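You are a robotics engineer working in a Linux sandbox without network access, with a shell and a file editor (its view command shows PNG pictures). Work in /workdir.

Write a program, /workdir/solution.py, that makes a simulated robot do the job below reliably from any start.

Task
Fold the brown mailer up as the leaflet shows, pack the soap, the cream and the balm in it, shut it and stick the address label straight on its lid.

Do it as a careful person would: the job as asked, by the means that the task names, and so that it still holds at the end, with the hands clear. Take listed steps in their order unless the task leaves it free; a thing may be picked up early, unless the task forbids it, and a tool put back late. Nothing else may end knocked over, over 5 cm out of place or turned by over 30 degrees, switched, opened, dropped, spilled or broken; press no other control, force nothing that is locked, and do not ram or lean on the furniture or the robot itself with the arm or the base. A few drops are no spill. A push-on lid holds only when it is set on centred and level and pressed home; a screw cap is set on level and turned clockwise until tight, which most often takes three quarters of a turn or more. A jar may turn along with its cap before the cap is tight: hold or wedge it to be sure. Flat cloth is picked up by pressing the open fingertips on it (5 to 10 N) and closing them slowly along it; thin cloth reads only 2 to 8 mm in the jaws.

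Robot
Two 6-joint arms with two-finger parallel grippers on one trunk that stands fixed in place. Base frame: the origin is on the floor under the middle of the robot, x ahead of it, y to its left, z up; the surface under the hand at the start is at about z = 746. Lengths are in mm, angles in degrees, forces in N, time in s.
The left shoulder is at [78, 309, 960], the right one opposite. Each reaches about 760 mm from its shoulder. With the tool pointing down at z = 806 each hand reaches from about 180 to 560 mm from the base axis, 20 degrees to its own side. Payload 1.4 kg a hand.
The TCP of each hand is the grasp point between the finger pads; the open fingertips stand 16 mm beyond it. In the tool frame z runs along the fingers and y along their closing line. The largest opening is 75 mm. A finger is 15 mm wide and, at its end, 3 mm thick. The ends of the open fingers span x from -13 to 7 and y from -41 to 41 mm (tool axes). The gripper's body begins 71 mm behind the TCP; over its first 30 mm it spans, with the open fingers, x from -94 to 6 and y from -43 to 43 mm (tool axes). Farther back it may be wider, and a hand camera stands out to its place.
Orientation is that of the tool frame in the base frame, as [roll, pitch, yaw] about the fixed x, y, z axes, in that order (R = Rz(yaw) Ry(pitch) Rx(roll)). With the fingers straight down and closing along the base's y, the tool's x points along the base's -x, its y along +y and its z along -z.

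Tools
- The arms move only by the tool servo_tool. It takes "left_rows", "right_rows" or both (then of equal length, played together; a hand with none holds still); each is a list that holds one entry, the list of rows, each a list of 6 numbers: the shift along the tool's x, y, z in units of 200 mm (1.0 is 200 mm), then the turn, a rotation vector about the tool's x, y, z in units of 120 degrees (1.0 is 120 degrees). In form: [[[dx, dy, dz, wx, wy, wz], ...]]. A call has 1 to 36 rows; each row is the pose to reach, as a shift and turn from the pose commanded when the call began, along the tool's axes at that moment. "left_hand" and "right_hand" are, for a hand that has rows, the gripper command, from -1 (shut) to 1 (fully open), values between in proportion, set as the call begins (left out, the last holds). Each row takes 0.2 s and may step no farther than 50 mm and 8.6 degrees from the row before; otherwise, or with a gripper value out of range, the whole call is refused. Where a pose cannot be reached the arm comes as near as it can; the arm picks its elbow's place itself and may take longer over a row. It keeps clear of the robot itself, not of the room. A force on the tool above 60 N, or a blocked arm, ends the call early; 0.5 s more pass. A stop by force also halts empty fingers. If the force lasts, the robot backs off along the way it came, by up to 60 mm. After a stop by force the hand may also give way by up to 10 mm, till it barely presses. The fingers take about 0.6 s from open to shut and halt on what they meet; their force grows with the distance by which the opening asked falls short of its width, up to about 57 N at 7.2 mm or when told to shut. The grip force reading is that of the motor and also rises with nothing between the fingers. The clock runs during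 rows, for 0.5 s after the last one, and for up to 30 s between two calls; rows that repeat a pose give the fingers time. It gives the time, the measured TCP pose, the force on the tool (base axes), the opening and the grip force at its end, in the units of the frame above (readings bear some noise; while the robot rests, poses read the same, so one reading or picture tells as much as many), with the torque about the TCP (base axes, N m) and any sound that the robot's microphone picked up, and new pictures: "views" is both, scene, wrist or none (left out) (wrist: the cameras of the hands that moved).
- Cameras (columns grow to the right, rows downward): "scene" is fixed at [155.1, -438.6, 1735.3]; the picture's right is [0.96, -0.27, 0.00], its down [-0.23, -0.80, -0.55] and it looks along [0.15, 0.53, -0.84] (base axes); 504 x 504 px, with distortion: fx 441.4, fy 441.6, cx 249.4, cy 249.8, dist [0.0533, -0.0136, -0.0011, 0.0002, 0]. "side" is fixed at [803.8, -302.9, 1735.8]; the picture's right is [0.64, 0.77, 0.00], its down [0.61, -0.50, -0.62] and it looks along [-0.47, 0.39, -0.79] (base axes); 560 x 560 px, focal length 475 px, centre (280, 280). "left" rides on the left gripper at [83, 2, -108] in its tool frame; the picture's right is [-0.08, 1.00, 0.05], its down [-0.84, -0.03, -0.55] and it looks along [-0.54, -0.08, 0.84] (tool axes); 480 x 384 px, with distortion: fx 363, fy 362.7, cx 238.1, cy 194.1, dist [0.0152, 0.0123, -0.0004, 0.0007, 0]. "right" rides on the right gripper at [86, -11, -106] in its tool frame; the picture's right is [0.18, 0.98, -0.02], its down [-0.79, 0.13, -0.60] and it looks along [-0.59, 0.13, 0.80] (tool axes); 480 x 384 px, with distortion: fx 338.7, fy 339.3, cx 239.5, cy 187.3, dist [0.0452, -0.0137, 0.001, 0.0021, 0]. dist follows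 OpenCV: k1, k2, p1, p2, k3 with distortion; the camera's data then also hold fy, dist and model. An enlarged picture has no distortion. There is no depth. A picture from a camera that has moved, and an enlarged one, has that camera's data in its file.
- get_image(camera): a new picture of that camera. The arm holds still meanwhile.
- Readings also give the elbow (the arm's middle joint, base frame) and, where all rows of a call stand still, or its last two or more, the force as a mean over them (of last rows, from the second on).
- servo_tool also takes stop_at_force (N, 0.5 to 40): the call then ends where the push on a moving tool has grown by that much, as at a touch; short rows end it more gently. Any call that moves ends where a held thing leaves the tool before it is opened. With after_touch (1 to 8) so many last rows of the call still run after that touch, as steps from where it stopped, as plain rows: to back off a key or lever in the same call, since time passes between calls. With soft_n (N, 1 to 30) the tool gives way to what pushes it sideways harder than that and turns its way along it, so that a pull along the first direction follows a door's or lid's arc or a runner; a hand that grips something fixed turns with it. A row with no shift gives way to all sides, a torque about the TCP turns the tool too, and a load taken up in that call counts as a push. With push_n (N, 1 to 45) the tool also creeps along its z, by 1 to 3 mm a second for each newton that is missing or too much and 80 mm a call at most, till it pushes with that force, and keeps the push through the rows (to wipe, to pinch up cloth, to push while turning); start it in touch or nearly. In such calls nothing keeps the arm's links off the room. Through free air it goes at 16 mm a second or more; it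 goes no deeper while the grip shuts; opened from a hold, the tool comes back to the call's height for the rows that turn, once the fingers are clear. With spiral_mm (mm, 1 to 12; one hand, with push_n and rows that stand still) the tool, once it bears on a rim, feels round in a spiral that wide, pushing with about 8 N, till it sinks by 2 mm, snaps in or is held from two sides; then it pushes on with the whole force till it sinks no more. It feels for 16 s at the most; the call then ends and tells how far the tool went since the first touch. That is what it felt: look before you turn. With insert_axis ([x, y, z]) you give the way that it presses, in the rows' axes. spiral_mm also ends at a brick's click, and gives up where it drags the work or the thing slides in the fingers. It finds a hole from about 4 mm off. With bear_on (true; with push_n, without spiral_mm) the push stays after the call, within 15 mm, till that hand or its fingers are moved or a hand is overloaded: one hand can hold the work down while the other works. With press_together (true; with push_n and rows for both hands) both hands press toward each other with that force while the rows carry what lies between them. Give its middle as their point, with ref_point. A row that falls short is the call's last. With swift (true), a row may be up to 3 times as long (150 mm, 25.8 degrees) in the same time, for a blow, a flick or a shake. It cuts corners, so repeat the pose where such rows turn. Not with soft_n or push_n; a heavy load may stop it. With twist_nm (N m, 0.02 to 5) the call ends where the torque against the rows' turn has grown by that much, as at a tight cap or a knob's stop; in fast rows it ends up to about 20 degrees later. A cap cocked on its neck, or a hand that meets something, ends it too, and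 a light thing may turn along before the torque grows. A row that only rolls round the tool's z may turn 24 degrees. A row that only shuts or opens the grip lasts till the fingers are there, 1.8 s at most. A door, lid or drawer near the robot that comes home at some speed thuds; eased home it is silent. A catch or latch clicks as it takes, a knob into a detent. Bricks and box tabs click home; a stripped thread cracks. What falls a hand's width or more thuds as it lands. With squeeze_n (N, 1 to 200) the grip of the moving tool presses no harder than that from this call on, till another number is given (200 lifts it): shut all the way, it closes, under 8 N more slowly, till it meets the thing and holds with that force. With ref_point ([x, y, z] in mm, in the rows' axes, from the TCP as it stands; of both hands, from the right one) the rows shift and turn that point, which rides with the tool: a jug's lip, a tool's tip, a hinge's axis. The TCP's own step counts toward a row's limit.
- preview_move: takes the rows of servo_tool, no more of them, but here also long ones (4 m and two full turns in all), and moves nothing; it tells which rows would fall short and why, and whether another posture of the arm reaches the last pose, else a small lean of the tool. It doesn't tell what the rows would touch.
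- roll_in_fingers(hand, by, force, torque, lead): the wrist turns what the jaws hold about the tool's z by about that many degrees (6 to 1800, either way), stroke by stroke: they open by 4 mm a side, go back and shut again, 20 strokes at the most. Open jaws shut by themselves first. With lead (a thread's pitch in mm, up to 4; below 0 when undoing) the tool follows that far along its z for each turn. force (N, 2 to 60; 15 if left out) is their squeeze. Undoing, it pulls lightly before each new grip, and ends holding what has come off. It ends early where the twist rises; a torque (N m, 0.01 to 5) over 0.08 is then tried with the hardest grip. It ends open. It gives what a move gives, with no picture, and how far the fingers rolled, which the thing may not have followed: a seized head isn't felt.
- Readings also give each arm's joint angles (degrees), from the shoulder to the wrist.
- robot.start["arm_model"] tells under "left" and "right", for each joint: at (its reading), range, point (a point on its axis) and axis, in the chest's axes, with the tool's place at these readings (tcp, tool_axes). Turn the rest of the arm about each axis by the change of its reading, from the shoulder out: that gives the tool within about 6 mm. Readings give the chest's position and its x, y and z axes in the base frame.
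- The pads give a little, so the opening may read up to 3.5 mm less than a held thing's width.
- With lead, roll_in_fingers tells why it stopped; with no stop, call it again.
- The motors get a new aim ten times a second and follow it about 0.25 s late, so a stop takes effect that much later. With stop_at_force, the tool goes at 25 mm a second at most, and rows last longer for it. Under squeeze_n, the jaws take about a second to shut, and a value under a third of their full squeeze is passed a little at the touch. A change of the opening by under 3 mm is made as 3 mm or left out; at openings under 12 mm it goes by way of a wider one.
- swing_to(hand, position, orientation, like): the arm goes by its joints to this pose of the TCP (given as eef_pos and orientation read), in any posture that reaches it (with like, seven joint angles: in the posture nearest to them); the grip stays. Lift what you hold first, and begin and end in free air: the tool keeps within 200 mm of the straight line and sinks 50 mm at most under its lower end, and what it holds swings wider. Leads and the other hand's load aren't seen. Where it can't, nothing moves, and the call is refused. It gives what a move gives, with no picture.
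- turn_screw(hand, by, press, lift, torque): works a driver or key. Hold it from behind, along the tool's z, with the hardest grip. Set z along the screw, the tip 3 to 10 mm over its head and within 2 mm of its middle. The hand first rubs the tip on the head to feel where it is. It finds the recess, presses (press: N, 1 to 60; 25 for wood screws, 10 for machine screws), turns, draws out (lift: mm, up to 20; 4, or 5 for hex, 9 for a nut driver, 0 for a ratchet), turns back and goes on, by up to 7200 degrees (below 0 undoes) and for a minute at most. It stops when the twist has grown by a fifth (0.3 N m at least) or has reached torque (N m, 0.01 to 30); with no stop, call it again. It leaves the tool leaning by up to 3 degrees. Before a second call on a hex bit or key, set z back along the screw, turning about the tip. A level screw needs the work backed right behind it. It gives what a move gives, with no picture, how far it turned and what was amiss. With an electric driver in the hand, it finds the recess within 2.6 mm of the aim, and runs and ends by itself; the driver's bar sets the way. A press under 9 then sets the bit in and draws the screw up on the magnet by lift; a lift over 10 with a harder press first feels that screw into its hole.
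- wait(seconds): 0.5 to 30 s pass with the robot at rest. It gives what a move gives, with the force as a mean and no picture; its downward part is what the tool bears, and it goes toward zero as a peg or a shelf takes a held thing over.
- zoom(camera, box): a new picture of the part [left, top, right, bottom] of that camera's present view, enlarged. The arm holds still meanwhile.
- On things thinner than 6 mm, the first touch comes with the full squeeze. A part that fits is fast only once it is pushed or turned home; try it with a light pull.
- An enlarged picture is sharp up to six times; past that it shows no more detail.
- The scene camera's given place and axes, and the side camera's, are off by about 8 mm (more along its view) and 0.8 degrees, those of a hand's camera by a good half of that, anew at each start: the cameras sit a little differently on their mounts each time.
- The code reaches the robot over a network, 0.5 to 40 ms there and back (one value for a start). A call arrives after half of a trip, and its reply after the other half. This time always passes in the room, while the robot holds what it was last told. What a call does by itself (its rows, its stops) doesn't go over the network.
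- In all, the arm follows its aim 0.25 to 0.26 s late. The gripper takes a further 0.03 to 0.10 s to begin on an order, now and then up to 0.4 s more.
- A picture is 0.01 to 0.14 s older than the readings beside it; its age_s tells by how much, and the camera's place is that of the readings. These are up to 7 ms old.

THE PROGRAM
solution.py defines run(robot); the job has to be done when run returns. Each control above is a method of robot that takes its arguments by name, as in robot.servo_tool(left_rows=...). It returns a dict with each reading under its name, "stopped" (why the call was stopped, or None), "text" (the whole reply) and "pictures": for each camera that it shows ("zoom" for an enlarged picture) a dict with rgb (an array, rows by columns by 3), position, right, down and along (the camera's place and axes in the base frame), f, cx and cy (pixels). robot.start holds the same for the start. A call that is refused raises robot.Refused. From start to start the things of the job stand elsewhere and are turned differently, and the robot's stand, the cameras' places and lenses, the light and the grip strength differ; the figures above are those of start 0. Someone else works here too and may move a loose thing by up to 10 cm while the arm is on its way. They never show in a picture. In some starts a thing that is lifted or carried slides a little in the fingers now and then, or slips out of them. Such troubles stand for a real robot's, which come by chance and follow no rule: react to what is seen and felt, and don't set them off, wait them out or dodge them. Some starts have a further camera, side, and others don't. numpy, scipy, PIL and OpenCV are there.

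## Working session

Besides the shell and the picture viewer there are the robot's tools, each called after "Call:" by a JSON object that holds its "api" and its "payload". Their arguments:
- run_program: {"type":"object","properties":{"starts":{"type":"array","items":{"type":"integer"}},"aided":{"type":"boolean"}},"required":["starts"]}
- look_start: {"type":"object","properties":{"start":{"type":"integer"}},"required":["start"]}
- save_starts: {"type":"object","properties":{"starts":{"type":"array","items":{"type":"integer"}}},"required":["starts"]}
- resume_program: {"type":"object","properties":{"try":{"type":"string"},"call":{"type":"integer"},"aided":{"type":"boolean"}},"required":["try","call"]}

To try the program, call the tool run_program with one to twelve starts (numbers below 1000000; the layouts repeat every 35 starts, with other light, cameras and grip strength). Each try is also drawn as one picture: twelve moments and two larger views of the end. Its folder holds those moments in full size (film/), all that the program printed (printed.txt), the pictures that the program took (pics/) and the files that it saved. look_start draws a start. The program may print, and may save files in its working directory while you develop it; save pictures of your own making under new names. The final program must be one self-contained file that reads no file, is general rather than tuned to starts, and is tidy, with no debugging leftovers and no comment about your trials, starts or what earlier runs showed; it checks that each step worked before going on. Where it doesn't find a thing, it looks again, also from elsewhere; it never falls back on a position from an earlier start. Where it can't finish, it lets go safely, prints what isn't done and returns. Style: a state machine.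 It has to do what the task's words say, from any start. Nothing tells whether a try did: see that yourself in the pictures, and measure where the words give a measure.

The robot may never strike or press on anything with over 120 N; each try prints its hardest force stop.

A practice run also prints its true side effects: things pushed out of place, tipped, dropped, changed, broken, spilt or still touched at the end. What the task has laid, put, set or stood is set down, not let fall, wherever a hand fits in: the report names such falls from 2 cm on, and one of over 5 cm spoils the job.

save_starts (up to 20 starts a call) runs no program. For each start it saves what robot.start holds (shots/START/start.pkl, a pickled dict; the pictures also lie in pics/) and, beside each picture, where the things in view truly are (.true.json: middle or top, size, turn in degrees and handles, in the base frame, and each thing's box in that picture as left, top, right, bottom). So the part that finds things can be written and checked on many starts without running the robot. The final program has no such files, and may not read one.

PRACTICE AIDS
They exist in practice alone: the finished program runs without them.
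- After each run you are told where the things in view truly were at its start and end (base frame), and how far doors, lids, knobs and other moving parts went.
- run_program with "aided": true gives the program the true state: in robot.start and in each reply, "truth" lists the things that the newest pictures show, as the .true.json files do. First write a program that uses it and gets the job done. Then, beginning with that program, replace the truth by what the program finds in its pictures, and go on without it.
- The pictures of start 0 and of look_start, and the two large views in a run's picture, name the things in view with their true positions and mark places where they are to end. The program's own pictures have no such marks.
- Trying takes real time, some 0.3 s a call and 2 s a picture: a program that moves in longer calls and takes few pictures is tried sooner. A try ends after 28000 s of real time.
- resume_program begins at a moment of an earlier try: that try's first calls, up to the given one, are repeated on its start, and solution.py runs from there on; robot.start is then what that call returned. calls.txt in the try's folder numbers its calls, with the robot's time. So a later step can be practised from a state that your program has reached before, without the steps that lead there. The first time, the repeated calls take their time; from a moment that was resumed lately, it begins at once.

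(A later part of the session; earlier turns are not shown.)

```bash
cd /workdir && cat src/c_rig.py src/f_moves.py
```

```text
from b_card import *  # DEV


# ---------------------------------------------------------------- the arms
# The work frame has the base's axes, with z = 0 on the table top.

TIP = vec(0, 0, 16)
FRICTION = vec(0.15, 0.39, 0.18, 0.14, 0.24, 0.23)
BACKLASH = 0.13
STIFFNESS = vec(78, 78, 74, 14, 14, 11)
# Errors of an arm: joint zeros, joint scales, sag of the wrist, stand, camera mount.
ERROR_MEAN = np.r_[0, 0.6, 0.4, 0, 0, 0, -0.2, 0, -0.4, 0, -0.2, 0, 0.4, 0.1, 0.2, 0.13,
                   0, 0, 0, 0, -0.9, 0, np.zeros(6)]
ERROR_SIGMA = np.r_[1.2, 1.2, 1.2, 2.5, 2.5, 2.5, 0.3, 0.8, 0.6, 0.7, 0.5, 0.2, 0.3, 0.3, 0.1, 0.1,
                    20, 20, 12, 0.4, 0.5, 1.0, 5, 4, 5, 0.4, 0.4, 0.4]
# Half the thickness of the shut fingers along the tool's z.
FINGER_Z, FINGER_HALF = vec(-63, -53, -12, 16), vec(23.3, 23.3, 6.3, 1.9)


class Failure(Exception):
    """A step that cannot be finished."""


def tool_pose(tip, pointing, front):
    """Tool pose with the fingertips at tip, the fingers along pointing and the camera toward front."""
    z = unit(np.asarray(pointing, float))
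    y = unit(np.cross(z, front))
    return tip_pose(tip, np.c_[np.cross(y, z), y, z])


def tip_pose(tip, r):
    return frame(r, np.asarray(tip, float) - r @ TIP)


def shifted(t, d):
    return frame(t[:3, :3], t[:3, 3] + d)


def backed(t, distance):
    return t @ frame(p=(0, 0, -distance))


def reading(reply, hand):
    turn = Rotation.from_euler("xyz", reply[hand + "_orientation"], degrees=True)
    return frame(turn.as_matrix(), reply[hand + "_eef_pos"])


class Arm:
    """One arm: what it reads, what it was last told, and where its tool truly is."""

    def __init__(self, start, hand, table):
        self.hand, self.chain = hand, Chain(start, hand)
        self.stand = frame(p=(0, 0, -table))
        self.errors = ERROR_MEAN.copy()
        self.aim = reading(start, hand)
        self.mount = inv(self.aim) @ View(start["pictures"][hand]).pose
        self.way, self.push = np.zeros(6), np.zeros(3)
        self.sights, self.outline, self.tint, self.load = [], None, None, []
        self.q, self.slack = self.chain.at, 0.0
        self.read(start)
        self.wanted = self.q

    def read(self, reply):
        seed = np.array(reply[self.hand + "_joint angles"], float)[JOINTS]
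        q = self.chain.solve(reading(reply, self.hand), seed)[0]
        self.slack = np.clip(self.slack + (q[0] - self.q[0]) / BACKLASH, -1, 1)
        self.q = q
        self.opening = reply[self.hand + "_grip_width"]
        self.force = np.array(reply.get(self.hand + "_mean force", reply[self.hand + "_contact_force"]), float)

    def true_pose(self, q, slack, errors=None):
        e = self.errors if errors is None else errors
        tool, points, axes = self.chain.links(q)
        load = (np.cross(apply(tool, vec(-44, 0, -115)) - points[3:5], -0.011 * EZ) * axes[3:5]).sum(1)
        dq = e[:6] + e[6:12] * (q - vec(20, 50, 70, 45, 90, 0)) / 100
        dq[0] -= BACKLASH * slack
        dq[3:5] += e[12:14] * load + e[14:16] * np.tanh(load / 0.1)
        return self.foot(e) @ self.chain.links(q + dq)[0]

    def foot(self, errors):
        """The robot's base frame in the work frame, as this arm finds it."""
        root = self.chain.points[0]
        return self.stand @ frame(rotvec(errors[19:22]), errors[16:19] + root) @ frame(p=-root)

    @property
    def pose(self):
        return self.true_pose(self.q, self.slack)

    @property
    def tip(self):
        return apply(self.pose, TIP)

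    @property
    def goal(self):
        return self.true_pose(self.wanted, self.way[0])

    def eye(self, errors=None):
        e = self.errors if errors is None else errors
        return self.mount @ frame(rotvec(e[25:28]), e[22:25])

    def posture(self, poses):
        """Nearly exact joint readings for many true tool poses, and the places of the arm's joints."""
        foot = self.foot(self.errors)
        q, joints = self.chain.posture(inv(foot) @ np.asarray(poses))
        return q - self.errors[:6], apply(foot, joints)

    def poses(self, postures):
        return self.foot(self.errors) @ self.chain.links(postures + self.errors[:6])[0]

    def lead(self, q, push):
        """How far the joints' commands have to lie ahead for the fingertips to exert this push."""
        tool, points, axes = self.chain.links(q)
        tip = tool[..., None, :3, :3] @ TIP + tool[..., None, :3, 3]
        return np.degrees(np.cross(axes, tip - points) @ push / 1000 / STIFFNESS)

    def lag(self, pose=None):
        """The further push that would bring the fingertips to where they are wanted."""
        leads = np.stack([self.lead(self.q, axis) for axis in np.eye(3)], 1)
        wanted = self.wanted if pose is None else self.joints(pose, self.slack)
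        return np.linalg.lstsq(leads / FRICTION[:, None], (wanted - self.q) / FRICTION, rcond=None)[0]

    def joints(self, pose, slack=0.0):
        exact = self.posture(pose)[0]
        if exact[2] < -50:
            return exact
        q = np.clip(exact, self.chain.low, self.chain.high)
        for _ in range(2):
            q = q + wrap(exact - self.posture(self.true_pose(q, slack))[0])
        return q

    def relaxed(self, pose, margin):
        """The pose, turned about the fingertips as far as it takes to keep the joints off their ends."""
        for _ in range(8):
            q = self.joints(pose)
            if self.chain.margin(q) >= margin:
                break
            inside = np.clip(q, self.chain.low + margin + 1, self.chain.high - margin - 1)
            tip, turn = apply(pose, TIP), self.true_pose(q + 0.6 * (inside - q), 0.0)[:3, :3]
            too_far = q[2] < -50
            pose = tip_pose(tip, rot(unit(np.cross(EZ, self.chain.points[0] - tip)), 4) @ pose[:3, :3] if too_far else turn)
        return pose

    def rows(self, path, pushes):
        """Rows for true tool poses, led so that the soft joints overcome their friction and exert the pushes."""
        aims = [self.aim]
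        for pose, push in zip(path, pushes):
            q = self.joints(pose, self.way[0])
            if -25 < self.chain.margin(q) < 1 or q[2] < -50:
                q = self.joints(self.relaxed(pose, 1), self.way[0])
            if self.chain.margin(q) < -3:
                raise Failure(f"the {self.hand} hand cannot reach its next pose")
            way = np.clip(self.way + (q - self.wanted) / 0.12, -1, 1)
            q[0] += BACKLASH * (way[0] - self.way[0])
            self.wanted, self.way = q, way
            self.push = np.array(push, float)
            lead = FRICTION * way + self.lead(q, self.push)
            aim = self.chain.links(np.clip(q + lead, self.chain.low + 1, self.chain.high - 1))[0]
            step = gap(aims[-1], aim)
            excess = max(np.linalg.norm(step[:3]) / 49.5, np.linalg.norm(step[3:]) / 8.5)
            aims.append(aim if excess <= 1 else blend(aims[-1], aim, 1 / excess))
        back, self.aim = inv(aims.pop(0)), aims[-1]
        return [[float(v) for v in np.r_[d[:3, 3] / 200, logrot(d[:3, :3]) / 120]] for d in (back @ a for a in aims)]

    def restart(self):
        self.aim, self.wanted, self.way = self.chain.links(self.q)[0], self.q, np.zeros(6)
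        self.push = np.zeros(3)

    def view(self, picture):
        """The hand camera's picture, with its true pose and with the fingers masked."""
        view = View(picture)
        view.pose = self.pose @ self.eye()
        for s in (1, -1):
            for rim in ([(7, 16), (-7, 16), (7, -12), (-34, -12)], [(7, -12), (-34, -12), (7, -66), (-96, -50)]):
                corners = [(x, s * (self.opening / 2 + k * np.interp(z - 13 * (z < -20), FINGER_Z, FINGER_HALF)), z)
                           for x, z in rim for k in (0, 1)] + [(7, s * (self.opening / 2 + 23.3), -53)] * (rim[0][1] < 0)
                hull = cv2.convexHull(np.round(view.project(np.array(corners), self.eye())).astype(np.int32))
                cv2.fillConvexPoly(view.free, hull, 0)
        body = [(x, y, z) for x in (7, -96) for y in (-62, 62) for z in (-60, -80)]
        cv2.fillConvexPoly(view.free, cv2.convexHull(view.project(np.array(body), self.eye()).astype(np.int32)), 0)
        view.free = cv2.erode(view.free, np.ones((7, 7) if self.outline else (31, 31)))
        return view

    def trace_fingers(self, views):
        """Find the outline of the shut fingers in pictures with different backgrounds."""
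        view = views[0]
        light = cv2.GaussianBlur(np.median([v.layers[..., 0] for v in views], axis=0), (0, 0), 0.8)
        z = np.r_[np.arange(12, -10, -2.0), np.arange(-16, -48, -3.0)]
        half = np.interp(z, FINGER_Z, FINGER_HALF)
        places = np.vstack([np.c_[0 * z + 6.3, s * half, z] for s in (1, -1)] + [[6.1, 0, 15.6]] * 6)
        outward = np.vstack([np.tile(s * EY, (len(z), 1)) for s in (1, -1)] + [unit(EX + EZ)] * 6)
        px = view.project(places, self.mount)
        across = unit(view.project(places + outward, self.mount) - px)
        shifts = np.stack(np.meshgrid(np.arange(-30, 31), np.arange(-30, 31)), -1).reshape(-1, 1, 2)
        contrast = sample(light, px + shifts + 2 * across) - sample(light, px + shifts - 2 * across)
        px = px + shifts[np.argmax(contrast.sum(1))]
        offsets = np.arange(-9, 9.1, 0.5)
        rise = np.gradient(np.exp(sample(light, px[:, None] + offsets[:, None] * across[:, None])), axis=1)
        offset, _ = peaks(offsets, rise / rise.max(), 8)
        self.outline = (view, places, across, px + offset[:, None] * across)

    def calibrate(self):
        """Fit the arm's errors to the camera poses that were measured against the blank."""
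        def residual(e):
            parts = [root @ gap(seen, inv(place) @ self.true_pose(q, slack, e) @ self.eye(e))
                     for q, slack, place, seen, root in self.sights]
            if self.outline:
                view, places, across, found = self.outline
                parts.append(((view.project(places, self.eye(e)) - found) * across).sum(1) / 3)
            return np.concatenate(parts + [(e - ERROR_MEAN) / ERROR_SIGMA])

        count = 6 * len(self.sights)
        for _ in range(2):
            r = residual(self.errors)
            jac = np.stack([(residual(self.errors + d) - r) / 0.01 for d in 0.01 * np.eye(len(ERROR_MEAN))], 1)
            w = np.ones(len(r))
            for _ in range(8):
                step = -np.linalg.solve(jac.T @ (jac * w[:, None]), jac.T @ (w * r))
                misfit = ((r + jac @ step)[:count].reshape(-1, 6) ** 2).mean(1)
                w[:count] = np.repeat(1 / (1 + misfit / 3), 6)
            self.errors = self.errors + step
        return misfit


def steps_between(a, b, shift, turn):
    d = gap(a, b)
    return max(1, math.ceil(np.linalg.norm(d[:3]) / shift), math.ceil(np.linalg.norm(d[3:]) / turn))


def through(start, poses, speed):
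    """Row poses along straight lines through the given poses, at about speed mm/s."""
    path = []
    for a, b in zip([start] + list(poses), poses):
        n = steps_between(a, b, min(0.2 * speed, 42), 7.0)
        at_tip = frame(p=TIP)
        path += [blend(a @ at_tip, b @ at_tip, (i + 1) / n) @ inv(at_tip) for i in range(n)]
    return path


class Rig:
    """Both arms and the cameras, moved and read in the work frame."""

    def __init__(self, robot):
        self.robot = robot
        start = robot.start
        self.table = start["chest position"][2] - 210
        self.arms = {h: Arm(start, h, self.table) for h in HANDS}
        self.fixed = {c: View(p) for c, p in start["pictures"].items() if c not in HANDS}
        for view in self.fixed.values():
            view.pose = shifted(view.pose, -self.table * EZ)
        self.heard = ""

    def call(self, tool, **args):
        reply = getattr(self.robot, tool)(**args)
        if "left_eef_pos" in reply:
            for arm in self.arms.values():
                arm.read(reply)
        self.heard += " ".join(str(v) for k, v in reply.items() if "sound" in k or "heard" in k)
        trace(self, tool, args, reply)  # TRACE
        return reply

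    def play(self, paths, grips=None, pushes=None, **options):
        """Run row poses for one or both hands, with a push of the fingertips for each row."""
        count = max(len(p) for p in paths.values())
        paths = {h: p + p[-1:] * (count - len(p)) for h, p in paths.items()}
        pushes = {h: list((pushes or {}).get(h, [np.zeros(3)])) for h in paths}
        pushes = {h: p + p[-1:] * (count - len(p)) for h, p in pushes.items()}
        first = 0
        for _ in range(count // 36 + 6):
            part = slice(first, min(first + 36, count))
            args = {h + "_rows": [self.arms[h].rows(p[part], pushes[h][part])] for h, p in paths.items()}
            for h, width in (grips or {}).items():
                args[h + "_hand"] = float(np.clip(width / 37.5 - 1, -1, 1))
            reply = self.call("servo_tool", **args, **options)
            stopped = reply["stopped"] or ""
            if "left the tool" in stopped and len(paths) == 1:
                # Card that springs away from the fingers counts as lost; whoever carries checks the grip.
                row = re.search(r"row (\d+)", stopped)
                first = min(first + int(row[1]), part.stop) - 1 if row else part.stop - 1
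                self.arms[next(iter(paths))].restart()
                continue
            if stopped or any("out of reach" in key for key in reply):
                for h in paths:
                    self.settle(h, reply)
                break
            for h in paths:
                if abs(self.arms[h].way[0]) == 1:
                    self.arms[h].slack = self.arms[h].way[0]
            first = part.stop
            if first == count:
                return
        raise Failure(f"a move of the {' and '.join(paths)} hand ended early")

    def settle(self, hand, reply):
        """After a call that ended early, command the hand to where it is."""
        self.arms[hand].restart()
        try:
            self.call("swing_to", hand=hand, position=list(reply[hand + "_eef_pos"]),
                      orientation=list(reply[hand + "_orientation"]))
        except self.robot.Refused:
            pass

    def line(self, hand, poses, speed=100, grip=None, push=(0, 0, 0), **options):
        path = through(self.arms[hand].goal, poses, speed)
        self.play({hand: path}, None if grip is None else {hand: grip}, {hand: [vec(*push)]}, **options)

    def press(self, hand, push, rows=3):
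        arm = self.arms[hand]
        self.play({hand: [arm.goal] * rows}, None, {hand: np.linspace(arm.push, push, rows + 1)[1:]})

    def grip(self, hand, width, rows=3, **options):
        self.play({hand: [self.arms[hand].goal] * rows}, {hand: width}, **options)

    def sweep(self, hand, a, b):
        """Row poses from a to b: the fingertips go straight while the wrist turns the way its joints allow."""
        arm = self.arms[hand]
        qa, qb = arm.joints(a), arm.joints(b)
        pa, pb = apply(a, TIP), apply(b, TIP)
< truncated lines 318-327 >
...eturn path

    def picture(self, camera):
        picture = self.call("get_image", camera=camera)["pictures"][camera]
        if camera in HANDS:
            return self.arms[camera].view(picture)
        view = View(picture)
        view.pose = self.fixed[camera].pose
        return view

    def close_up(self, camera, points):
        """An enlarged picture from a fixed camera that takes in these points."""
        whole = self.fixed[camera]
        px = whole.project(points, whole.pose)
        size = np.array(whole.rgb.shape[1::-1])
        half = np.clip(0.5 * np.ptp(px, axis=0).max() + 6, size.min() / 12, size.min() / 2)
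        middle = np.clip(0.5 * (px.min(0) + px.max(0)), half, size - half)
        box = [int(round(v)) for v in np.r_[middle - half, middle + half]]
        view = View(self.call("zoom", camera=camera, box=box)["pictures"]["zoom"])
        view.pose = whole.pose
        return view
from e_survey import *  # DEV


# ---------------------------------------------------------------- planned moves

class Stop:
    """A place for the fingertips, on a face with this normal, while the mailer has these angles."""

    def __init__(self, point, normal, angles, skip=(), lean=180):
        self.point, self.normal, self.angles, self.skip, self.lean = point, normal, angles, skip, lean

    def poses(self, turns, spot=TIP):
        reach = np.abs(self.normal @ turns) @ vec(6.1, 1.9, 0)
        return poses_at(self.point + reach[:, None] * self.normal, turns, spot)


def fork(rim, way, opening, tilt, lean=0.0, out=0.0, up=0.0, depth=0.0):
    """Tool pose astride an edge, which lies so deep on the outer finger's pad. At tilt 90 the fingers
    run along the panel; way tells on which side the camera is."""
    r = rot(EX, -tilt) @ rot(EY, lean) @ leaning(0, 0, 180 if way > 0 else 0)
    return rim @ frame(r, vec(0, out, up) - r @ vec(0, way * opening / 2, TIP[2] - depth))


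class Mover(Bench):
    """Moves whose hand orientation is chosen by the room there is."""

    def strain(self, hand, poses, angles, opening=0.0, skip=(), mate=True, push=np.zeros(3)):
        """Per pose: 0 with ample room, 1 where the arm just touches something or a joint is at its end."""
        arm, poses = self.arms[hand], np.asarray(poses)
        q = arm.posture(poses)[0]
        cost = np.maximum((18 - arm.chain.margin(q)) / 14, (34 - q[:, 2]) / 22)
        cost = np.maximum(cost, (16 - plate_gap(arm, q, opening, push)) / 13)
        near = np.flatnonzero(cost < 1)
        cost[cost >= 1] += 3
        if not len(near):
            return cost
        centres, radii, _ = body_spheres(arm, poses[near], opening)
        want = np.full(len(radii), 20.0)
        spheres = hand_spheres(opening)
        want[:len(spheres)] = np.clip(0.2 * np.hypot(spheres[:, 0], spheres[:, 2] - TIP[2]), 0, 20)
        free = centres[..., 2].copy()
        low = free - radii < 250
        lying = [n for n, t in folded(angles).items() if t[2, 2] > 0.999 and t[2, 3] < 1]
        free[low] = np.minimum(free[low], card_distance(centres[low], self.place, angles, lying + list(skip)))
        for place, half in self.boxes():
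            free = np.minimum(free, box_distance(centres, place, half) - 4)
        lack = ((want - free + radii) / (want + 2.5)).max(-1)
        if mate:
            theirs = self.arms[other(hand)]
            there, their_radii, _ = body_spheres(theirs, theirs.goal, theirs.opening)
            big, bigger = radii > 3, their_radii > 3
            apart = sphere_gap(centres[:, big], radii[big], there[bigger], their_radii[bigger])
            lack = np.maximum(lack, (40 - apart) / 26)
        cost[near] = np.maximum(cost[near], lack)
        return np.maximum(cost, 0)

    def plan(self, hand, stops, liking=None, opening=0.0, spot=TIP, turns=None, mate=True):
        """One tool pose per stop, with much room and little turning from one to the next."""
        turns = self.place[:3, :3] @ (LEANINGS if turns is None else turns)
        extra = np.zeros(len(turns)) if liking is None else liking(turns)
        trail, total = [], None
        for stop in stops:
            poses = stop.poses(turns, spot)
            strain = self.strain(hand, poses, stop.angles, opening, stop.skip, mate)
            good = np.flatnonzero((strain < 1.4) & (-turns[:, 2, 2] >= math.cos(math.radians(stop.lean))))
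            if not len(good):
                note("no room at", len(trail), strain.min(), self.strain(hand, poses, stop.angles, opening, stop.skip, False).min())  # TRACE
                raise Failure(f"the {hand} hand has no room for its move")
            q = self.arms[hand].posture(poses[good])[0]
            cost, before = 2 * strain[good] ** 2 / (1.5 - strain[good]) + extra[good], None
            if trail:
                turn = turn_between(turns[good], trail[-1][0][:, :3, :3])
                step = turn / 150 + (turn / 50) ** 2 + 1e3 * (turn > 36)
                step += total + 1e3 * (np.abs(q[:, None, 5] - trail[-1][1][:, 5]) > 70)
                before = step.argmin(1)
                cost = cost + step.min(1)
            total = cost
            trail.append((poses[good], q, before, strain[good]))
        if total.min() > 1e3:
            raise Failure(f"the {hand} hand has no room for its move")
        i, path, worst = total.argmin(), [], []
        for poses, _, before, strain in trail[::-1]:
            path.append(poses[i])
            worst.append(strain[i])  # TRACE
            i = None if before is None else before[i]
        note("plan", hand, [lean_of(inv(self.place) @ p) for p in path[::-1]], np.array(worst[::-1]))  # TRACE
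        return path[::-1]

    def choose(self, hand, options, stages, mate=True, skip=()):
        """The option whose poses have most room. Each stage is (pose of an option, angles, opening)."""
        strains = np.array([self.strain(hand, [pose(*o) for _, o in options], angles, opening, skip, mate)
                            for pose, angles, opening in stages])
        worst = strains.max(0)
        best = np.argmin(worst ** 2 + 0.2 * strains.mean(0) + 5 * (worst >= 1) + [cost for cost, _ in options])
        note("choose", hand, options[best][1], strains[:, best])  # TRACE
        if worst[best] >= 0.8: k = stages[strains[:, best].argmax()]; "MOCK" in globals() and draw(self, {hand: k[0](*options[best][1])}, k[1], {hand: k[2]}); note(why(self, hand, k[0](*options[best][1]), k[1], k[2], skip))  # TRACE
        if worst[best] >= 1.3:
            raise Failure(f"the {hand} hand has no room for its move")
        return options[best][1]

    def lookout(self, hand, points, way, distance):
        """A pose from which the hand's camera sees the points clear of the fingers, from about this way and distance."""
        arm = self.arms[hand]
        eye = arm.eye()
        sight = eye[:3, :3] @ unit(vec(0, -0.2, 1))
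        off = np.degrees(np.arccos(np.clip(-(LEANINGS @ sight) @ unit(way), -1, 1)))
        turns, off = LEANINGS[off < 50], off[off < 50]
        scales, middle = (1, 0.8, 1.3), (points.min(0) + points.max(0)) / 2
        poses = np.vstack([poses_at(middle, turns, eye[:3, 3] + k * distance * sight) for k in scales])
        q = arm.posture(poses)[0]
        cost = np.concatenate([(off / 20) ** 2 + 3 * abs(k - 1) for k in scales])
        cost += np.linalg.norm((q - arm.q) * LEVER, axis=1) / 500 + 1e3 * ((arm.chain.margin(q) < 6) | (q[:, 2] < 20))
        eyes, tip = poses @ eye, apply(inv(eye), TIP)
        x, y, z = np.moveaxis((points - eyes[:, None, :3, 3]) @ eyes[:, :3, :3], -1, 0)
        behind_fingers = np.abs(x / z - tip[0] / tip[2]) < 0.05 + 0.75 * (y / z - tip[1] / tip[2])
        cost += 6 * ((np.abs(x) > 0.62 * z) | (np.abs(y) > 0.49 * z) | behind_fingers).mean(1)
        for part in np.array_split(np.argsort(cost)[:600], 10):
            good = part[(self.room(hand, poses[part], arm.opening).min(-1) > 25) & (cost[part] < 1e3)]
            if len(good):
                return poses[good[0]]
        raise Failure(f"the {hand} hand has no room to look")

    def panel(self, name, angles=None):
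        return self.place @ folded(self.angles if angles is None else angles)[name]

    def face(self, panel, point, angles=None):
        """Where a point of a panel lies, and the normal of the panel's inner face."""
        t = self.panel(panel, angles)
        return apply(t, point), t[:3, 2]

    def rim(self, panel, point, heading, angles=None):
        """A frame on a panel's edge: x along the edge, y outward, z off the inner face."""
        return self.panel(panel, angles) @ placed(*point, heading - 90)

    def shape(self, changes):
        return {**self.angles, **changes}

    def hold(self, hand, u, spots, force, shapes=(), opening=0.0):
        """Press the mailer on the table at one of these spots across it, clear of the shapes that it is to take.

        Open fingers keep it from turning.
        """
        outboard = abs(spots[0]) > WIDTH
        if outboard:
            self.angles.update({f"{hand} {part}": 0.0 for part in ("outer", "top", "inner")})
        turns = self.place[:3, :3] @ (STANCES if opening else LEANINGS[LEANINGS[:, 2, 2] < -0.7])
        poses = np.vstack([Stop(apply(self.place, (u, v, THICK)), EZ, self.angles).poses(turns) for v in spots])
        strain = np.max([self.strain(hand, poses, self.shape(a), opening, (), False, -force * EZ)
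                         for a in shapes or [{}]], 0)
        centres, radii, _ = body_spheres(self.arms[hand], poses, opening)
        across = (radii - SIGN[hand] * apply(inv(self.place), centres)[..., 1]).max(1)
        cost = 3 * strain ** 2 + across / 60 + 2 * (1 + poses[:, 2, 2])
        pose = poses[cost.argmin()]
        note("hold", hand, lean_of(inv(self.place) @ pose), strain[cost.argmin()])  # TRACE
        if strain[cost.argmin()] >= 0.9: note(why(self, hand, pose, self.shape((shapes or [{}])[-1]), opening)); "MOCK" in globals() and draw(self, {hand: pose}, self.shape((shapes or [{}])[-1]), {hand: opening})  # TRACE
        if strain[cost.argmin()] >= 1.3:
            raise Failure(f"the {hand} hand has no room to hold the mailer")
        raised = math.tan(math.radians(self.angles.get("bottom" if u > -DEPTH else "front", 0))) * abs(u + DEPTH)
        self.release(hand)
        self.go(hand, shifted(pose, (20 + raised) * EZ), opening, [pose], 40)
        self.holds[hand] = "flap" if outboard else "face"
        self.rig.press(hand, -force * EZ)

    def slide(self, nook, outward, places):
        """Close two fingertips in on the mailer, at this point and its opposite, and slide it through these places."""
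        stages = [self.place] * 2
        for place in places:
            a, n = stages[-1], steps_between(stages[-1], place, 8, 2.5)
            stages += [blend(a, place, (i + 1) / n) for i in range(n)]
        stages += stages[-1:] * 2
        paths, pushes, clear, down = {}, {}, {}, 2.0 * (nook[2] == 0)
        for hand, s in SIGN.items():
            turns = np.array([leaning(h, t, 180 - s * k) for t in (0, 8, 16, 24, 32)
                              for h in range(0, 360 if t else 1, 30) for k in (0, 30, 60, 90)])
            middle = stages[len(stages) // 2][:3, :3]

            def at(place, out=0.0):
                point = apply(place, (nook + out * (outward + 30 * EZ)) * (s, s, 1))
                return Stop(point, EZ, self.angles).poses(place[:3, :3] @ middle.T @ turns)

            checks = [at(p) for p in stages[::4]] + [at(stages[0], 1), at(stages[-1], 1)]
            strain = np.max([self.strain(hand, poses, self.angles, 0, PANELS if i else (), False)
                             for i, poses in enumerate(checks)], 0)
            best = np.argmin(3 * strain ** 2 + 8 * turns[:, 2, 2] + turns[:, 0, 0] / 2)
            note("slide", hand, lean_of(turns[best]), strain[best])  # TRACE
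            if strain[best] >= 1.3:
                raise Failure(f"the {hand} hand has no room to slide the mailer")
            path = paths[hand] = [at(p)[best] for p in stages]
            pushes[hand] = np.array([down * (0.75 * unit(b[:3, 3] - a[:3, 3] - 0.5 * EZ) - EZ) - 2.5 * s * p[:3, :3] @ unit(outward)
                                     for a, b, p in zip(path, path[1:], stages)])
            clear[hand] = [shifted(path[i], s * stages[i][:3, :3] @ outward) for i in (0, -1)]
            self.go(hand, shifted(clear[hand][0], 20 * EZ), 0, clear[hand][:1], 40)
        self.rig.play({h: clear[h][:1] + through(clear[h][0], paths[h][:1], 25) for h in HANDS}, None,
                      {h: [-down * EZ, pushes[h][0] + down / 2 * EZ] for h in HANDS})
        count, extra = len(stages) - 1, {hand: np.zeros(3) for hand in HANDS}
        for rows in np.array_split(np.arange(count - 1), math.ceil(count / 4)) + [[count - 1]]:
            self.rig.play({h: [paths[h][i + 1] for i in rows] for h in HANDS}, None, {h: pushes[h][rows] + extra[h] for h in HANDS})
            extra = {h: np.clip(extra[h] + 0.5 * self.arms[h].lag() * vec(1, 1, 0), -3, 3) for h in HANDS}
            for h in paths: st(self, "slide %s" % extra[h], h)  # TRACE
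        self.place = stages[-1]
        self.rig.play({h: [shifted(blend(paths[h][-1], clear[h][1], k), 30 * k * k * EZ) for k in (0, 0.3, 0.6, 1)] for h in HANDS})

    def lift_off(self, hand, height=25):
        self.rig.press(hand, np.zeros(3), 2)
        self.rig.line(hand, [shifted(self.arms[hand].goal, height * EZ)], 60)

    def release(self, hand):
        """End this hand's hold on the mailer, if it has one."""
        hold = self.holds.pop(hand, None)
        if hold in ("face", "flap"):
            self.lift_off(hand, 14)
        elif hold:
            self.rig.press(hand, np.zeros(3), 1)
            self.rig.grip(hand, 30, 2)
            self.rig.line(hand, [shifted(self.arms[hand].goal, (HEIGHT + 16 - self.arms[hand].tip[2]) * EZ)])

    def shove(self, hand, poses, pushes, speed=60, grip=None):
        """Go through the poses while the fingertips exert the push that belongs to each."""
        arm = self.arms[hand]
        if DEV.get("step") and len(poses) > 2: return [(self.shove(hand, [p], [f], speed, grip), st(self, "step", hand, DEV["step"](arm))) for p, f in zip(poses, pushes)]  # TRACE
        path, forces = [arm.goal], [arm.push]
        for pose, push in zip(poses, pushes):
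            leg = through(path[-1], [pose], speed)
            path += leg
            forces += list(np.linspace(forces[-1], push, len(leg) + 1)[1:])
        self.rig.play({hand: path[1:]}, None if grip is None else {hand: grip}, {hand: forces[1:]})

    def guide(self, hand, poses, pushes, speed=40, extra=np.zeros(3)):
        """Shove through the poses one by one, and add to the pushes what it takes to keep up."""
        for pose, push in zip(poses, pushes):
            self.shove(hand, [pose], [push + extra], speed)
            extra = np.clip(extra + 0.6 * self.arms[hand].lag(), -2.5, 2.5)
            st(self, "guide %s" % extra, hand)  # TRACE
        return extra
```

```bash
cd /workdir && cat src/e_survey.py; sed -n 1,140p src/d_plan.py | grep -n "^def \|^class \|^[A-Z_]* *=" 
```

```text
from d_plan import *  # DEV


# ---------------------------------------------------------------- the bench

def other(hand):
    return HANDS[1 - HANDS.index(hand)]


class Bench:
    """What is known of the table, and the moves that any step may use."""

    def __init__(self, robot):
        self.rig = Rig(robot)
        self.arms = self.rig.arms
        self.place = None
        self.angles = {}
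        self.obstacles = {}
        self.holds, self.grasp = {}, None
        self.packed, self.label = [], None

    def boxes(self):
        """Place and half sizes of all that the hands keep clear of, the robot's own plate included."""
        left, right = (apply(arm.foot(arm.errors), arm.chain.points[0]) for arm in self.arms.values())
        x, y, z = (left + right) / 2
        turn = math.degrees(math.atan2(right[0] - left[0], left[1] - right[1]))
        return [(placed(x, y, turn, z - 74), vec(112, 424, 30)), *self.obstacles.values()]

    def room(self, hand, poses, opening=0.0):
        """Per pose, the room (mm) to the table, each thing on it, the other arm and the joints' ends."""
        arm, mate = self.arms[hand], self.arms[other(hand)]
        centres, radii, margin = body_spheres(arm, poses, opening, True)
        theirs, their_radii, _ = body_spheres(mate, mate.pose, mate.opening)
        free = [centres[..., 2]] + [box_distance(centres, place, half) for place, half in self.boxes()]
        if self.place is not None:
            free.append(card_distance(centres, self.place, self.angles))
        return np.stack([(f - radii).min(-1) for f in free]
                        + [6 * margin, sphere_gap(centres, radii, theirs, their_radii) - 10,
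                           plate_gap(arm, arm.posture(poses)[0], opening)], -1)

    def route(self, hand, target, opening):
        """Row poses through free air to the target; it goes over or round what is in the way."""
        arm = self.arms[hand]
        start = arm.goal
        ends = np.minimum(12.0, self.room(hand, [start, target], opening) - 1.5)

        def spare(poses):
            away = np.array([np.linalg.norm(poses[:, :3, 3] - p[:3, 3], axis=1) for p in (start, target)])
            need = np.minimum(12.0, np.min(ends[:, None] + 0.1 * np.maximum(away - 60, 0)[..., None], 0))
            return (self.room(hand, poses, opening) - need).min(-1)

        for height, back in ((0, 0), (50, 0), (100, 0), (0, 70), (160, 0), (130, 70), (220, 0), (200, 100), (280, 0)):
            exits = [backed(p, back) for p in (start, target)]
            over = [shifted(p, EZ * max(0, height - apply(p, TIP)[2])) for p in exits]
            stops = [start, *(self.within_reach(hand, p) for p in (exits[0], *over, exits[1])), target]
            path = [p for a, b in zip(stops, stops[1:]) if np.abs(gap(a, b)).max() > 0.05
                    for p in self.rig.sweep(hand, a, b)] or [target]
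            fine = np.array([blend(a, b, s) for a, b in zip([start] + path, path) for s in (0.25, 0.5, 0.75, 1)])
            if spare(fine).min() >= 0:
                return path
        corners = search_way(*arm.posture([start, target])[0], lambda q: spare(arm.poses(q)) >= 0)
        note("search", hand, corners is not None and len(corners), ends.min(1), ends.argmin(1))  # TRACE
        if corners is None:
            raise Failure(f"there is no free way for the {hand} hand")
        path = [start]
        for a, b in zip(corners, corners[1:]):
            leg = arm.poses(joint_line(a, b))
            for pose, after in zip(leg, leg[1:]):
                if steps_between(path[-1], after, 40, 7) > 1:
                    path.append(pose)
            path += [leg[-1]] * 2
        return path[1:-2] + [target]

    def within_reach(self, hand, pose):
        arm = self.arms[hand]
        for _ in range(6):
            q = arm.posture(pose)[0]
            if q[2] > 0:
                break
            pose = shifted(pose, 25 * unit((apply(arm.stand, arm.chain.points[0]) - pose[:3, 3]) * vec(1, 1, 0)))
        if arm.chain.margin(q) > 3:
            return pose
        return arm.true_pose(np.clip(q, arm.chain.low + 3, arm.chain.high - 3), 0.0)

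    def go(self, hand, target, grip=None, then=(), speed=60):
        """Travel to the target, then on along straight lines through the poses in then."""
        arm = self.arms[hand]
        target = arm.relaxed(target, 2)
        path = self.route(hand, target, max(arm.opening, grip or 0))
        if grip is not None and grip < arm.opening - 6 and self.room(hand, arm.goal, 0).min() < 12:
            # The fingers may still be astride something: they shut once they are away from it.
            self.rig.play({hand: path})
            path = [target] * 2
        if then:
            path += [target] + through(target, then, speed)
        self.rig.play({hand: path}, None if grip is None else {hand: grip})

    def peer(self, hand, pose):
        """The hand camera's picture from this pose, once the arm has come to rest."""
        self.go(hand, pose, 0, [pose])
        return self.rig.picture(hand)

    def rest_pose(self, hand):
        return self.arms[hand].true_pose(vec(-35, -8, 112, 68, 90, 0), 0.0)

    def park(self, hand):
        self.go(hand, self.rest_pose(hand), 0)

    def find_blank(self):
        """Place the flat blank by the fixed cameras, and those cameras by the blank."""
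        found = {}
        for camera in self.rig.fixed:
            view = self.rig.picture(camera)
            ahead = placed(400, 0, 0)
            place, _ = search_blank(view, inv(ahead) @ view.pose, (200, 300), np.arange(-180, 180, 3), 5)
            place = ahead @ place
            view = self.rig.close_up(camera, apply(place, cut_edges({})[0] * 1.08))
            place = place @ search_blank(view, inv(place) @ view.pose, (24, 24), np.arange(-4, 4.1), 2)[0]
            seen, _, good, share = fit_camera(view, inv(place) @ view.pose, {}, [25, 25, 15, 1, 1, 2],
                                              [6, 4, 3, 2, 1.5, 1.2])
            note("blank", camera, good, share, place[:2, 3])  # TRACE
            if good > 130 and share > 0.35:
                found[camera] = (good, place, seen)
        if not found:
            return False
        self.place = max(found.values(), key=lambda f: f[0])[1]
        for camera, (_, _, seen) in found.items():
            self.rig.fixed[camera].pose = self.place @ seen
        self.trusted = list(found)
        return True

    def sight_blank(self, hand, view, wide):
        """Measure the hand camera's pose against the flat blank and keep it for the arm's calibration."""
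        arm = self.arms[hand]
        pose = inv(self.place) @ view.pose
        if wide:
            pose = inv(search_blank(view, pose, (70, 70), np.arange(-10.5, 10.6, 1.5), 3)[0]) @ pose
        seen, info, good, share = fit_camera(view, pose, {}, [30, 30, 30, 5, 5, 5], [8, 6, 4, 3, 2, 1.5, 1.2])
        note("sight", hand, good, share, gap(inv(self.place) @ arm.pose, seen @ inv(arm.eye())))  # TRACE
        if good < 60 or share < 0.62:
            return not wide and self.sight_blank(hand, view, True)
        spread = 3 * np.linalg.inv(info + 1e-6 * np.eye(6)) + np.diag([0.3] * 3 + [0.05] * 3) ** 2
        arm.sights.append((arm.q, arm.slack, self.place, seen, np.linalg.cholesky(np.linalg.inv(spread)).T))
        return True

    def calibrate(self, hand):
        """Look at the blank from many sides, to learn where this hand truly is."""
        arm, s = self.arms[hand], SIGN[hand]
        views = []
        for x, y, z, heading, tilt, spin in (
                (-20, 90, 190, 0, 0, 180), (0, 110, 140, 90, 20, 120), (30, 130, 100, 90, 10, 75),
                (60, 120, 80, 80, 40, 170), (-30, 150, 80, 90, 50, 215), (-20, 60, 90, 100, 40, 270),
                (-50, 0, 110, 180, 35, 260), (20, -40, 120, 0, 0, 225), (-60, -70, 100, 270, 15, 170),
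                (-60, 40, 90, 190, 40, 90), (110, 60, 110, 180, 25, 100), (60, 40, 100, 20, 20, 165),
                (-80, 80, 75, 0, 15, 190)):
            tip = self.place[:3, 3] + vec(x, s * y, z)
            options = [tip_pose(tip, leaning(s * heading, tilt * k, s * (180 + (spin - 180) * k)))
                       for k in (1, 0.85, 0.7, 0.5, 0.3)] + [tip_pose(tip, leaning(s * 150, 25, s * 170))]
            usable = np.flatnonzero(self.room(hand, options).min(-1) > 20)
            if not len(usable):
                continue
            views.append(self.peer(hand, options[usable[0]]))
            if len(views) in (3, 8):
                arm.trace_fingers(views)
            if self.sight_blank(hand, views[-1], len(arm.sights) < 5):
                misfit = arm.calibrate()
        if len(arm.sights) < 6 or np.median(misfit) > 4:
            raise Failure(f"the {hand} hand's camera does not make out the blank")
        card = apply(self.place, plan_grid((-100, -80), (220, 80), 10, THICK))
        pixels = [(view, view.project(card, view.pose)) for view in views]
        arm.tint = np.median(np.vstack([sample(v.layers, px)[sample(v.free, px) > 0.99] for v, px in pixels]), 0)
        note("calibrated", hand, misfit, arm.errors)  # TRACE
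6:def hand_spheres(opening):
21:LINK_BLEND = np.array([np.eye(5)[i] * (1 - s) + np.eye(5)[i + 1] * s for i in (0, 1) for s in np.arange(0, 1, 0.2)]
23:LINK_RADII = vec(48, 38, 38, 38, 48, 52, 42, 38, 38, 38, 44, 40, 48)
26:def body_spheres(arm, poses, opening=0.0, loaded=False):
38:def box_distance(points, place, half):
43:def plate_gap(arm, q, opening, push=np.zeros(3)):
53:def sphere_gap(a, ra, b, rb):
60:def card_distance(points, place, angles, skip=()):
75:LEVER = vec(8, 8, 7, 4.5, 3.5, 2)
78:def joint_line(a, b):
82:def search_way(start, goal, free):
114:def leaning(heading, tilt, spin):
119:def all_leanings():
127:LEANINGS = all_leanings()
128:STANCES = np.array([leaning(spin, tilt, spin) for spin in range(0, 360, 10) for tilt in range(-30, 31, 10)])
131:def poses_at(points, turns, spot=TIP):
138:def turn_between(a, b):
```

```bash
cd /workdir && for s in 105 108 113 117 120 137; do echo "== $s"; grep -E "rubbed|wedged|under|gripped|swung|released|FAIL" runs/067_start$s/notes.txt | head -12 | cut -c1-210; done
```

```text
== 105
[92 133s] rubbed l at [ -2.5 225.6  11.4] err [-0.5 -3.4 -0.5] F [-0.4  2.8 -1.4] w 50.50 TRUE Louter=3 Ltop=2
[95 138s] wedged l at [ -2.4 219.9   2. ] err [-0.4 -2.6  0.8] F [ 1.1  1.5 -0.4] w 50.50 TRUE 
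[96 140s] under l at [ 20.2 186.1  31.5] err [-3.7  4.6 -5.6] F [-5.6 -1.5  1.3] w 50.50 TRUE Linner=5 Louter=9 Ltop=5 box[397, 68, 747] yaw2 tilt0
[97 141s] gripped l at [ 21.6 187.8  28.2] err [-2.3 -8.8  0.1] F [-0.4 -3.4 -1. ] w 2.20 TRUE Linner=18 Louter=7 Ltop=13
[102 152s] swung l at [-50.9 190.1  87.9] err [-4.3 -6.5  2.4] F [ 2.6 -2.4 -0.3] w 2.20 TRUE Lfront ear=-4 Louter=10 Ltop=10 Router=2 box[365, 70, 799] yaw3 tilt64 front=63
[109 166s] released l at [  3.2 234.2  89.2] err [-1.  -0.1  0.3] F [ 0.1 -0.9 -1.7] w 30.10 TRUE Lfront ear=-0 Linner=7 Louter=0 Ltop=1 Router=0 box[410, 68, 750] yaw24 tilt3 front=26
[115 172s] FAILURE the left hand has no room for its move ['state_tip', 'tip_up', 'choose']
[122 184s] FAILURE the left hand has no room for its move ['state_tip', 'tip_up', 'choose']
== 108
[97 147s] rubbed l at [ -4.1 226.5  10.1] err [-2.1 -2.5 -0.8] F [-0.4  2.7 -1.3] w 50.70 TRUE Louter=3 Ltop=2
[100 152s] wedged l at [ -2.3 221.4   0.8] err [-0.3 -1.1  0.1] F [0.7 2.4 0.7] w 50.30 TRUE 
[101 154s] under l at [ 20.1 187.2  33.7] err [-3.8  5.7 -3.3] F [-7.2 -2.   1.9] w 50.30 TRUE Linner=5 Louter=9 Ltop=5 box[385, 84, 749] yaw-1 tilt0
[102 156s] gripped l at [ 21.9 189.1  29.2] err [-1.9 -7.5  1.1] F [ 0.8 -2.2 -1. ] w 2.00 TRUE Linner=19 Louter=6 Ltop=13
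[107 166s] swung l at [-54.2 193.1  82.3] err [-7.5 -3.5 -3.3] F [ 3.9 -0.1 -1.5] w 2.00 TRUE Lfront ear=-5 Linner=16 Louter=15 Ltop=8 Router=2 box[356, 89, 801] yaw2 tilt61 front=60
[114 181s] released l at [  5.1 235.   89.8] err [0.9 0.6 0.9] F [-2.1 -3.6 -0.4] w 30.00 TRUE Lfront ear=-0 Linner=8 Louter=2 Ltop=1 box[420, 77, 749] yaw26 tilt0 front=26
[120 186s] FAILURE the left hand has no room for its move ['state_tip', 'tip_up', 'choose']
[127 198s] FAILURE the left hand has no room for its move ['state_tip', 'tip_up', 'choose']
== 113
[110 168s] rubbed l at [ -0.1 211.4  17.6] err [  1.9 -17.6   3.4] F [ 0.6  0.5 -0.9] w 50.60 TRUE 
[113 173s] wedged l at [ -2.9 228.8   4.2] err [-0.9  6.3  0.7] F [1.1 5.9 2. ] w 50.60 TRUE 
[114 175s] under l at [ 10.4 209.9  24.6] err [-11.4  28.1 -12.8] F [-5.5  7.1  1.3] w 50.90 TRUE box[385, -82, 744] yaw-3 tilt0
[115 177s] gripped l at [ 20.  201.1  25.2] err [-1.7  4.1 -3.2] F [ 6.1  0.7 -2.9] w 0.00 TRUE box[385, -84, 744] yaw-3 tilt0
[115 177s] FAILURE the side flap did not come off the table ['state_tip', 'tip_up']
[128 199s] rubbed l at [ -1.7 225.3  14.9] err [ 0.3 -3.7  0.5] F [ 0.3  2.4 -0.9] w 49.90 TRUE Louter=4 Ltop=2
[131 204s] wedged l at [ -3.5 226.    4. ] err [-1.5  3.5  1.1] F [0.6 3.5 0.1] w 49.60 TRUE Louter=0
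[132 206s] under l at [  9.2 200.9  29.3] err [-12.6  19.   -8.1] F [-9.3  5.2  3.7] w 49.90 TRUE Linner=3 Louter=4 box[386, -86, 744] yaw-4 tilt0
[133 208s] gripped l at [ 11.1 204.9  33.8] err [-10.7   8.    5.5] F [2.1 3.  3.2] w 2.90 TRUE Linner=24 Louter=-0 Ltop=12 box[387, -88, 744] yaw-5 tilt0
[138 218s] swung l at [-50.5 199.3  77.8] err [-2.8  2.4 -6. ] F [ 2.5 -0.2 -2.5] w 2.20 TRUE Louter=2 box[369, -92, 799] yaw-2 tilt65 front=61
[145 233s] released l at [  5.5 235.   88.5] err [-0.9  1.  -0.9] F [-0.2 -0.2 -1.5] w 30.10 TRUE Linner=12 Louter=-0 Ltop=1 box[406, -99, 749] yaw7 tilt6 front=19
[150 237s] FAILURE the right hand has no room to hold the mailer ['state_tip', 'tip_up', 'hold']
== 117
[91 133s] rubbed l at [ -1.8 226.1  13.8] err [ 0.2 -2.9  1.6] F [ 5.9  1.6 -2.3] w 50.70 TRUE Linner=2 Louter=3 Ltop=2
[94 138s] wedged l at [ -3.5 227.1   2.5] err [-1.5  4.6  0.8] F [0.6 4.7 2.4] w 50.50 TRUE Louter=-0 Ltop=1
[95 140s] under l at [ 12.7 203.5  22.3] err [-13.2  22.2 -14.6] F [-8.3  4.7  1.4] w 50.70 TRUE box[440, -81, 748] yaw1 tilt0
[96 141s] gripped l at [ 26.5 199.1  25.3] err [ 0.5  2.7 -2.6] F [-2.3 -0.8 -1.5] w 0.00 TRUE Linner=0 box[441, -85, 748] yaw0 tilt0
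[96 141s] FAILURE the side flap did not come off the table ['state_tip', 'tip_up']
[109 164s] rubbed l at [ -2.9 223.3  12.9] err [-0.9 -5.7  0.4] F [-0.9  2.5 -0.2] w 50.70 TRUE Louter=3
[112 169s] wedged l at [ -3.3 223.6   2.4] err [-1.3  1.1  0.7] F [0.5 2.8 1.4] w 50.50 TRUE Louter=0
[113 171s] under l at [ 14.  197.   25.1] err [-11.9  15.7 -11.8] F [-6.   3.1  1. ] w 50.70 TRUE Louter=3 box[442, -85, 748] yaw0 tilt0
[114 172s] gripped l at [ 20.3 196.   34.3] err [-5.6 -0.4  6.4] F [-4.9  1.   3. ] w 2.20 TRUE Linner=26 Louter=1 Ltop=11 box[443, -86, 748] yaw-1 tilt0
[119 182s] swung l at [-49.  195.6  82.8] err [-3.4 -0.8 -4.5] F [ 0.9 -0.9  2.8] w 2.00 TRUE Lfront ear=-2 Linner=20 Louter=13 Ltop=8 box[422, -87, 806] yaw1 tilt62 front=55
[126 197s] released l at [  3.1 234.6  87.4] err [ 1.   0.1 -0.8] F [ 1.3 -0.4 -1. ] w 29.90 TRUE Lfront ear=0 Linner=12 Louter=0 Ltop=1 box[451, -90, 749] yaw6 tilt1 front=17
[136 214s] rubbed l at [ -1.5 221.2  14.4] err [ 0.5 -7.8  2. ] F [ 1.1  1.8 -0.9] w 49.80 TRUE Linner=14 Louter=3 Ltop=3 box[451, -90, 748] yaw6 tilt0 front=23
== 120
[102 152s] rubbed l at [ -3.3 226.5  13. ] err [-1.3 -2.5  0.9] F [ 0.8  3.6 -0.7] w 50.60 TRUE Linner=2 Louter=3 Ltop=2
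[105 157s] wedged l at [ -4.1 227.1   2.4] err [-2.1  4.6  1. ] F [-0.2  4.8  3. ] w 50.60 TRUE Louter=0
[106 159s] under l at [ 10.9 199.   29.6] err [-10.9  17.1  -7.7] F [-6.3  3.8  1. ] w 50.60 TRUE Linner=4 Louter=5 Ltop=4
[107 161s] gripped l at [ 12.5 201.4  32.1] err [-9.3  4.5  3.7] F [0.3 0.6 0. ] w 2.20 TRUE Linner=27 Louter=1 Ltop=13 box[453, -69, 758] yaw2 tilt0
[112 171s] swung l at [-55.  200.8  75.9] err [-7.2  3.8 -7.9] F [ 2.   1.9 -1.9] w 2.20 TRUE Louter=2 Router=2 box[424, -71, 809] yaw3 tilt64 front=64
[119 186s] released l at [  5.9 234.6  88.6] err [-0.5  0.6 -0.7] F [-0.3 -0.2 -0.7] w 30.10 TRUE Linner=13 Louter=0 Ltop=2 box[460, -74, 759] yaw9 tilt1 front=22
[129 203s] rubbed l at [ -2.4 219.8  14.9] err [-0.4 -9.2  2.6] F [-1.2  2.9  0.5] w 49.90 TRUE Linner=16 Louter=3 Ltop=5 box[460, -74, 758] yaw9 tilt0 front=27
[132 208s] wedged l at [ -3.4 218.2   3. ] err [-1.4 -4.3  1.4] F [-1.   0.2  0.8] w 49.90 TRUE Linner=13 Louter=1 Ltop=3
[133 210s] under l at [ 17.9 185.3  36. ] err [-1.9  3.  -1.8] F [-7.5  0.3  1.1] w 49.90 TRUE Linner=16 Louter=6 Ltop=5
[134 211s] gripped l at [ 17.4 189.9  27.6] err [-2.4 -7.6 -1.1] F [ 2.8 -2.  -1.2] w 2.20 TRUE Linner=23 Ltop=9 box[459, -74, 758] yaw9 tilt0
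[134 211s] FAILURE the right hand has no room to hold the mailer ['state_tip', 'tip_up', 'hold']
[147 234s] rubbed l at [ -2.2 211.2  17.1] err [ -0.2 -17.8   3.4] F [-0.2  0.6 -1.1] w 50.20 TRUE Linner=18 Louter=4 Ltop=4 Rfront ear=3 box[627, 15, 760] yaw69 tilt1
== 137
[91 140s] rubbed l at [ -2.3 225.3  11.4] err [-0.3 -3.7  0.6] F [0.8 2.8 0. ] w 50.20 TRUE Louter=3 Ltop=2
[94 144s] wedged l at [ -2.1 224.9   1.2] err [-0.1  2.4  0.9] F [ 0.6  2.3 -0.1] w 50.20 TRUE Louter=0
[95 146s] under l at [ 19.4 194.2  29.3] err [-4.4 12.7 -7.7] F [-3.9  2.4  1. ] w 50.20 TRUE Linner=4 Louter=6 Ltop=4 box[444, -65, 752] yaw-2 tilt0
[96 148s] gripped l at [ 23.3 192.5  28. ] err [-0.5 -4.1 -0.1] F [-0.1 -0.5 -0.5] w 2.30 TRUE Linner=21 Louter=3 Ltop=14 box[444, -64, 752] yaw-2 tilt0
[101 158s] swung l at [-51.2 196.5  82.1] err [-4.6 -0.1 -3.4] F [ 1.1 -0.1  3. ] w 2.00 TRUE Lfront ear=-4 Linner=18 Louter=10 Ltop=11 Router=2 box[413, -60, 804] yaw0 tilt62 front=62
[108 172s] released l at [  4.5 234.7  85. ] err [ 0.2  0.3 -3.9] F [-1.1 -2.7 -0.9] w 30.00 TRUE Lfront ear=0 Linner=12 Louter=6 Ltop=6 Router=4 box[408, -29, 774] yaw2 tilt8 front=26
[132 216s] FAILURE the left hand has no room for its move ['state_back', 'set_back', 'plan']
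[143 233s] FAILURE the left hand has no room for its move ['state_back', 'set_back', 'plan']
```

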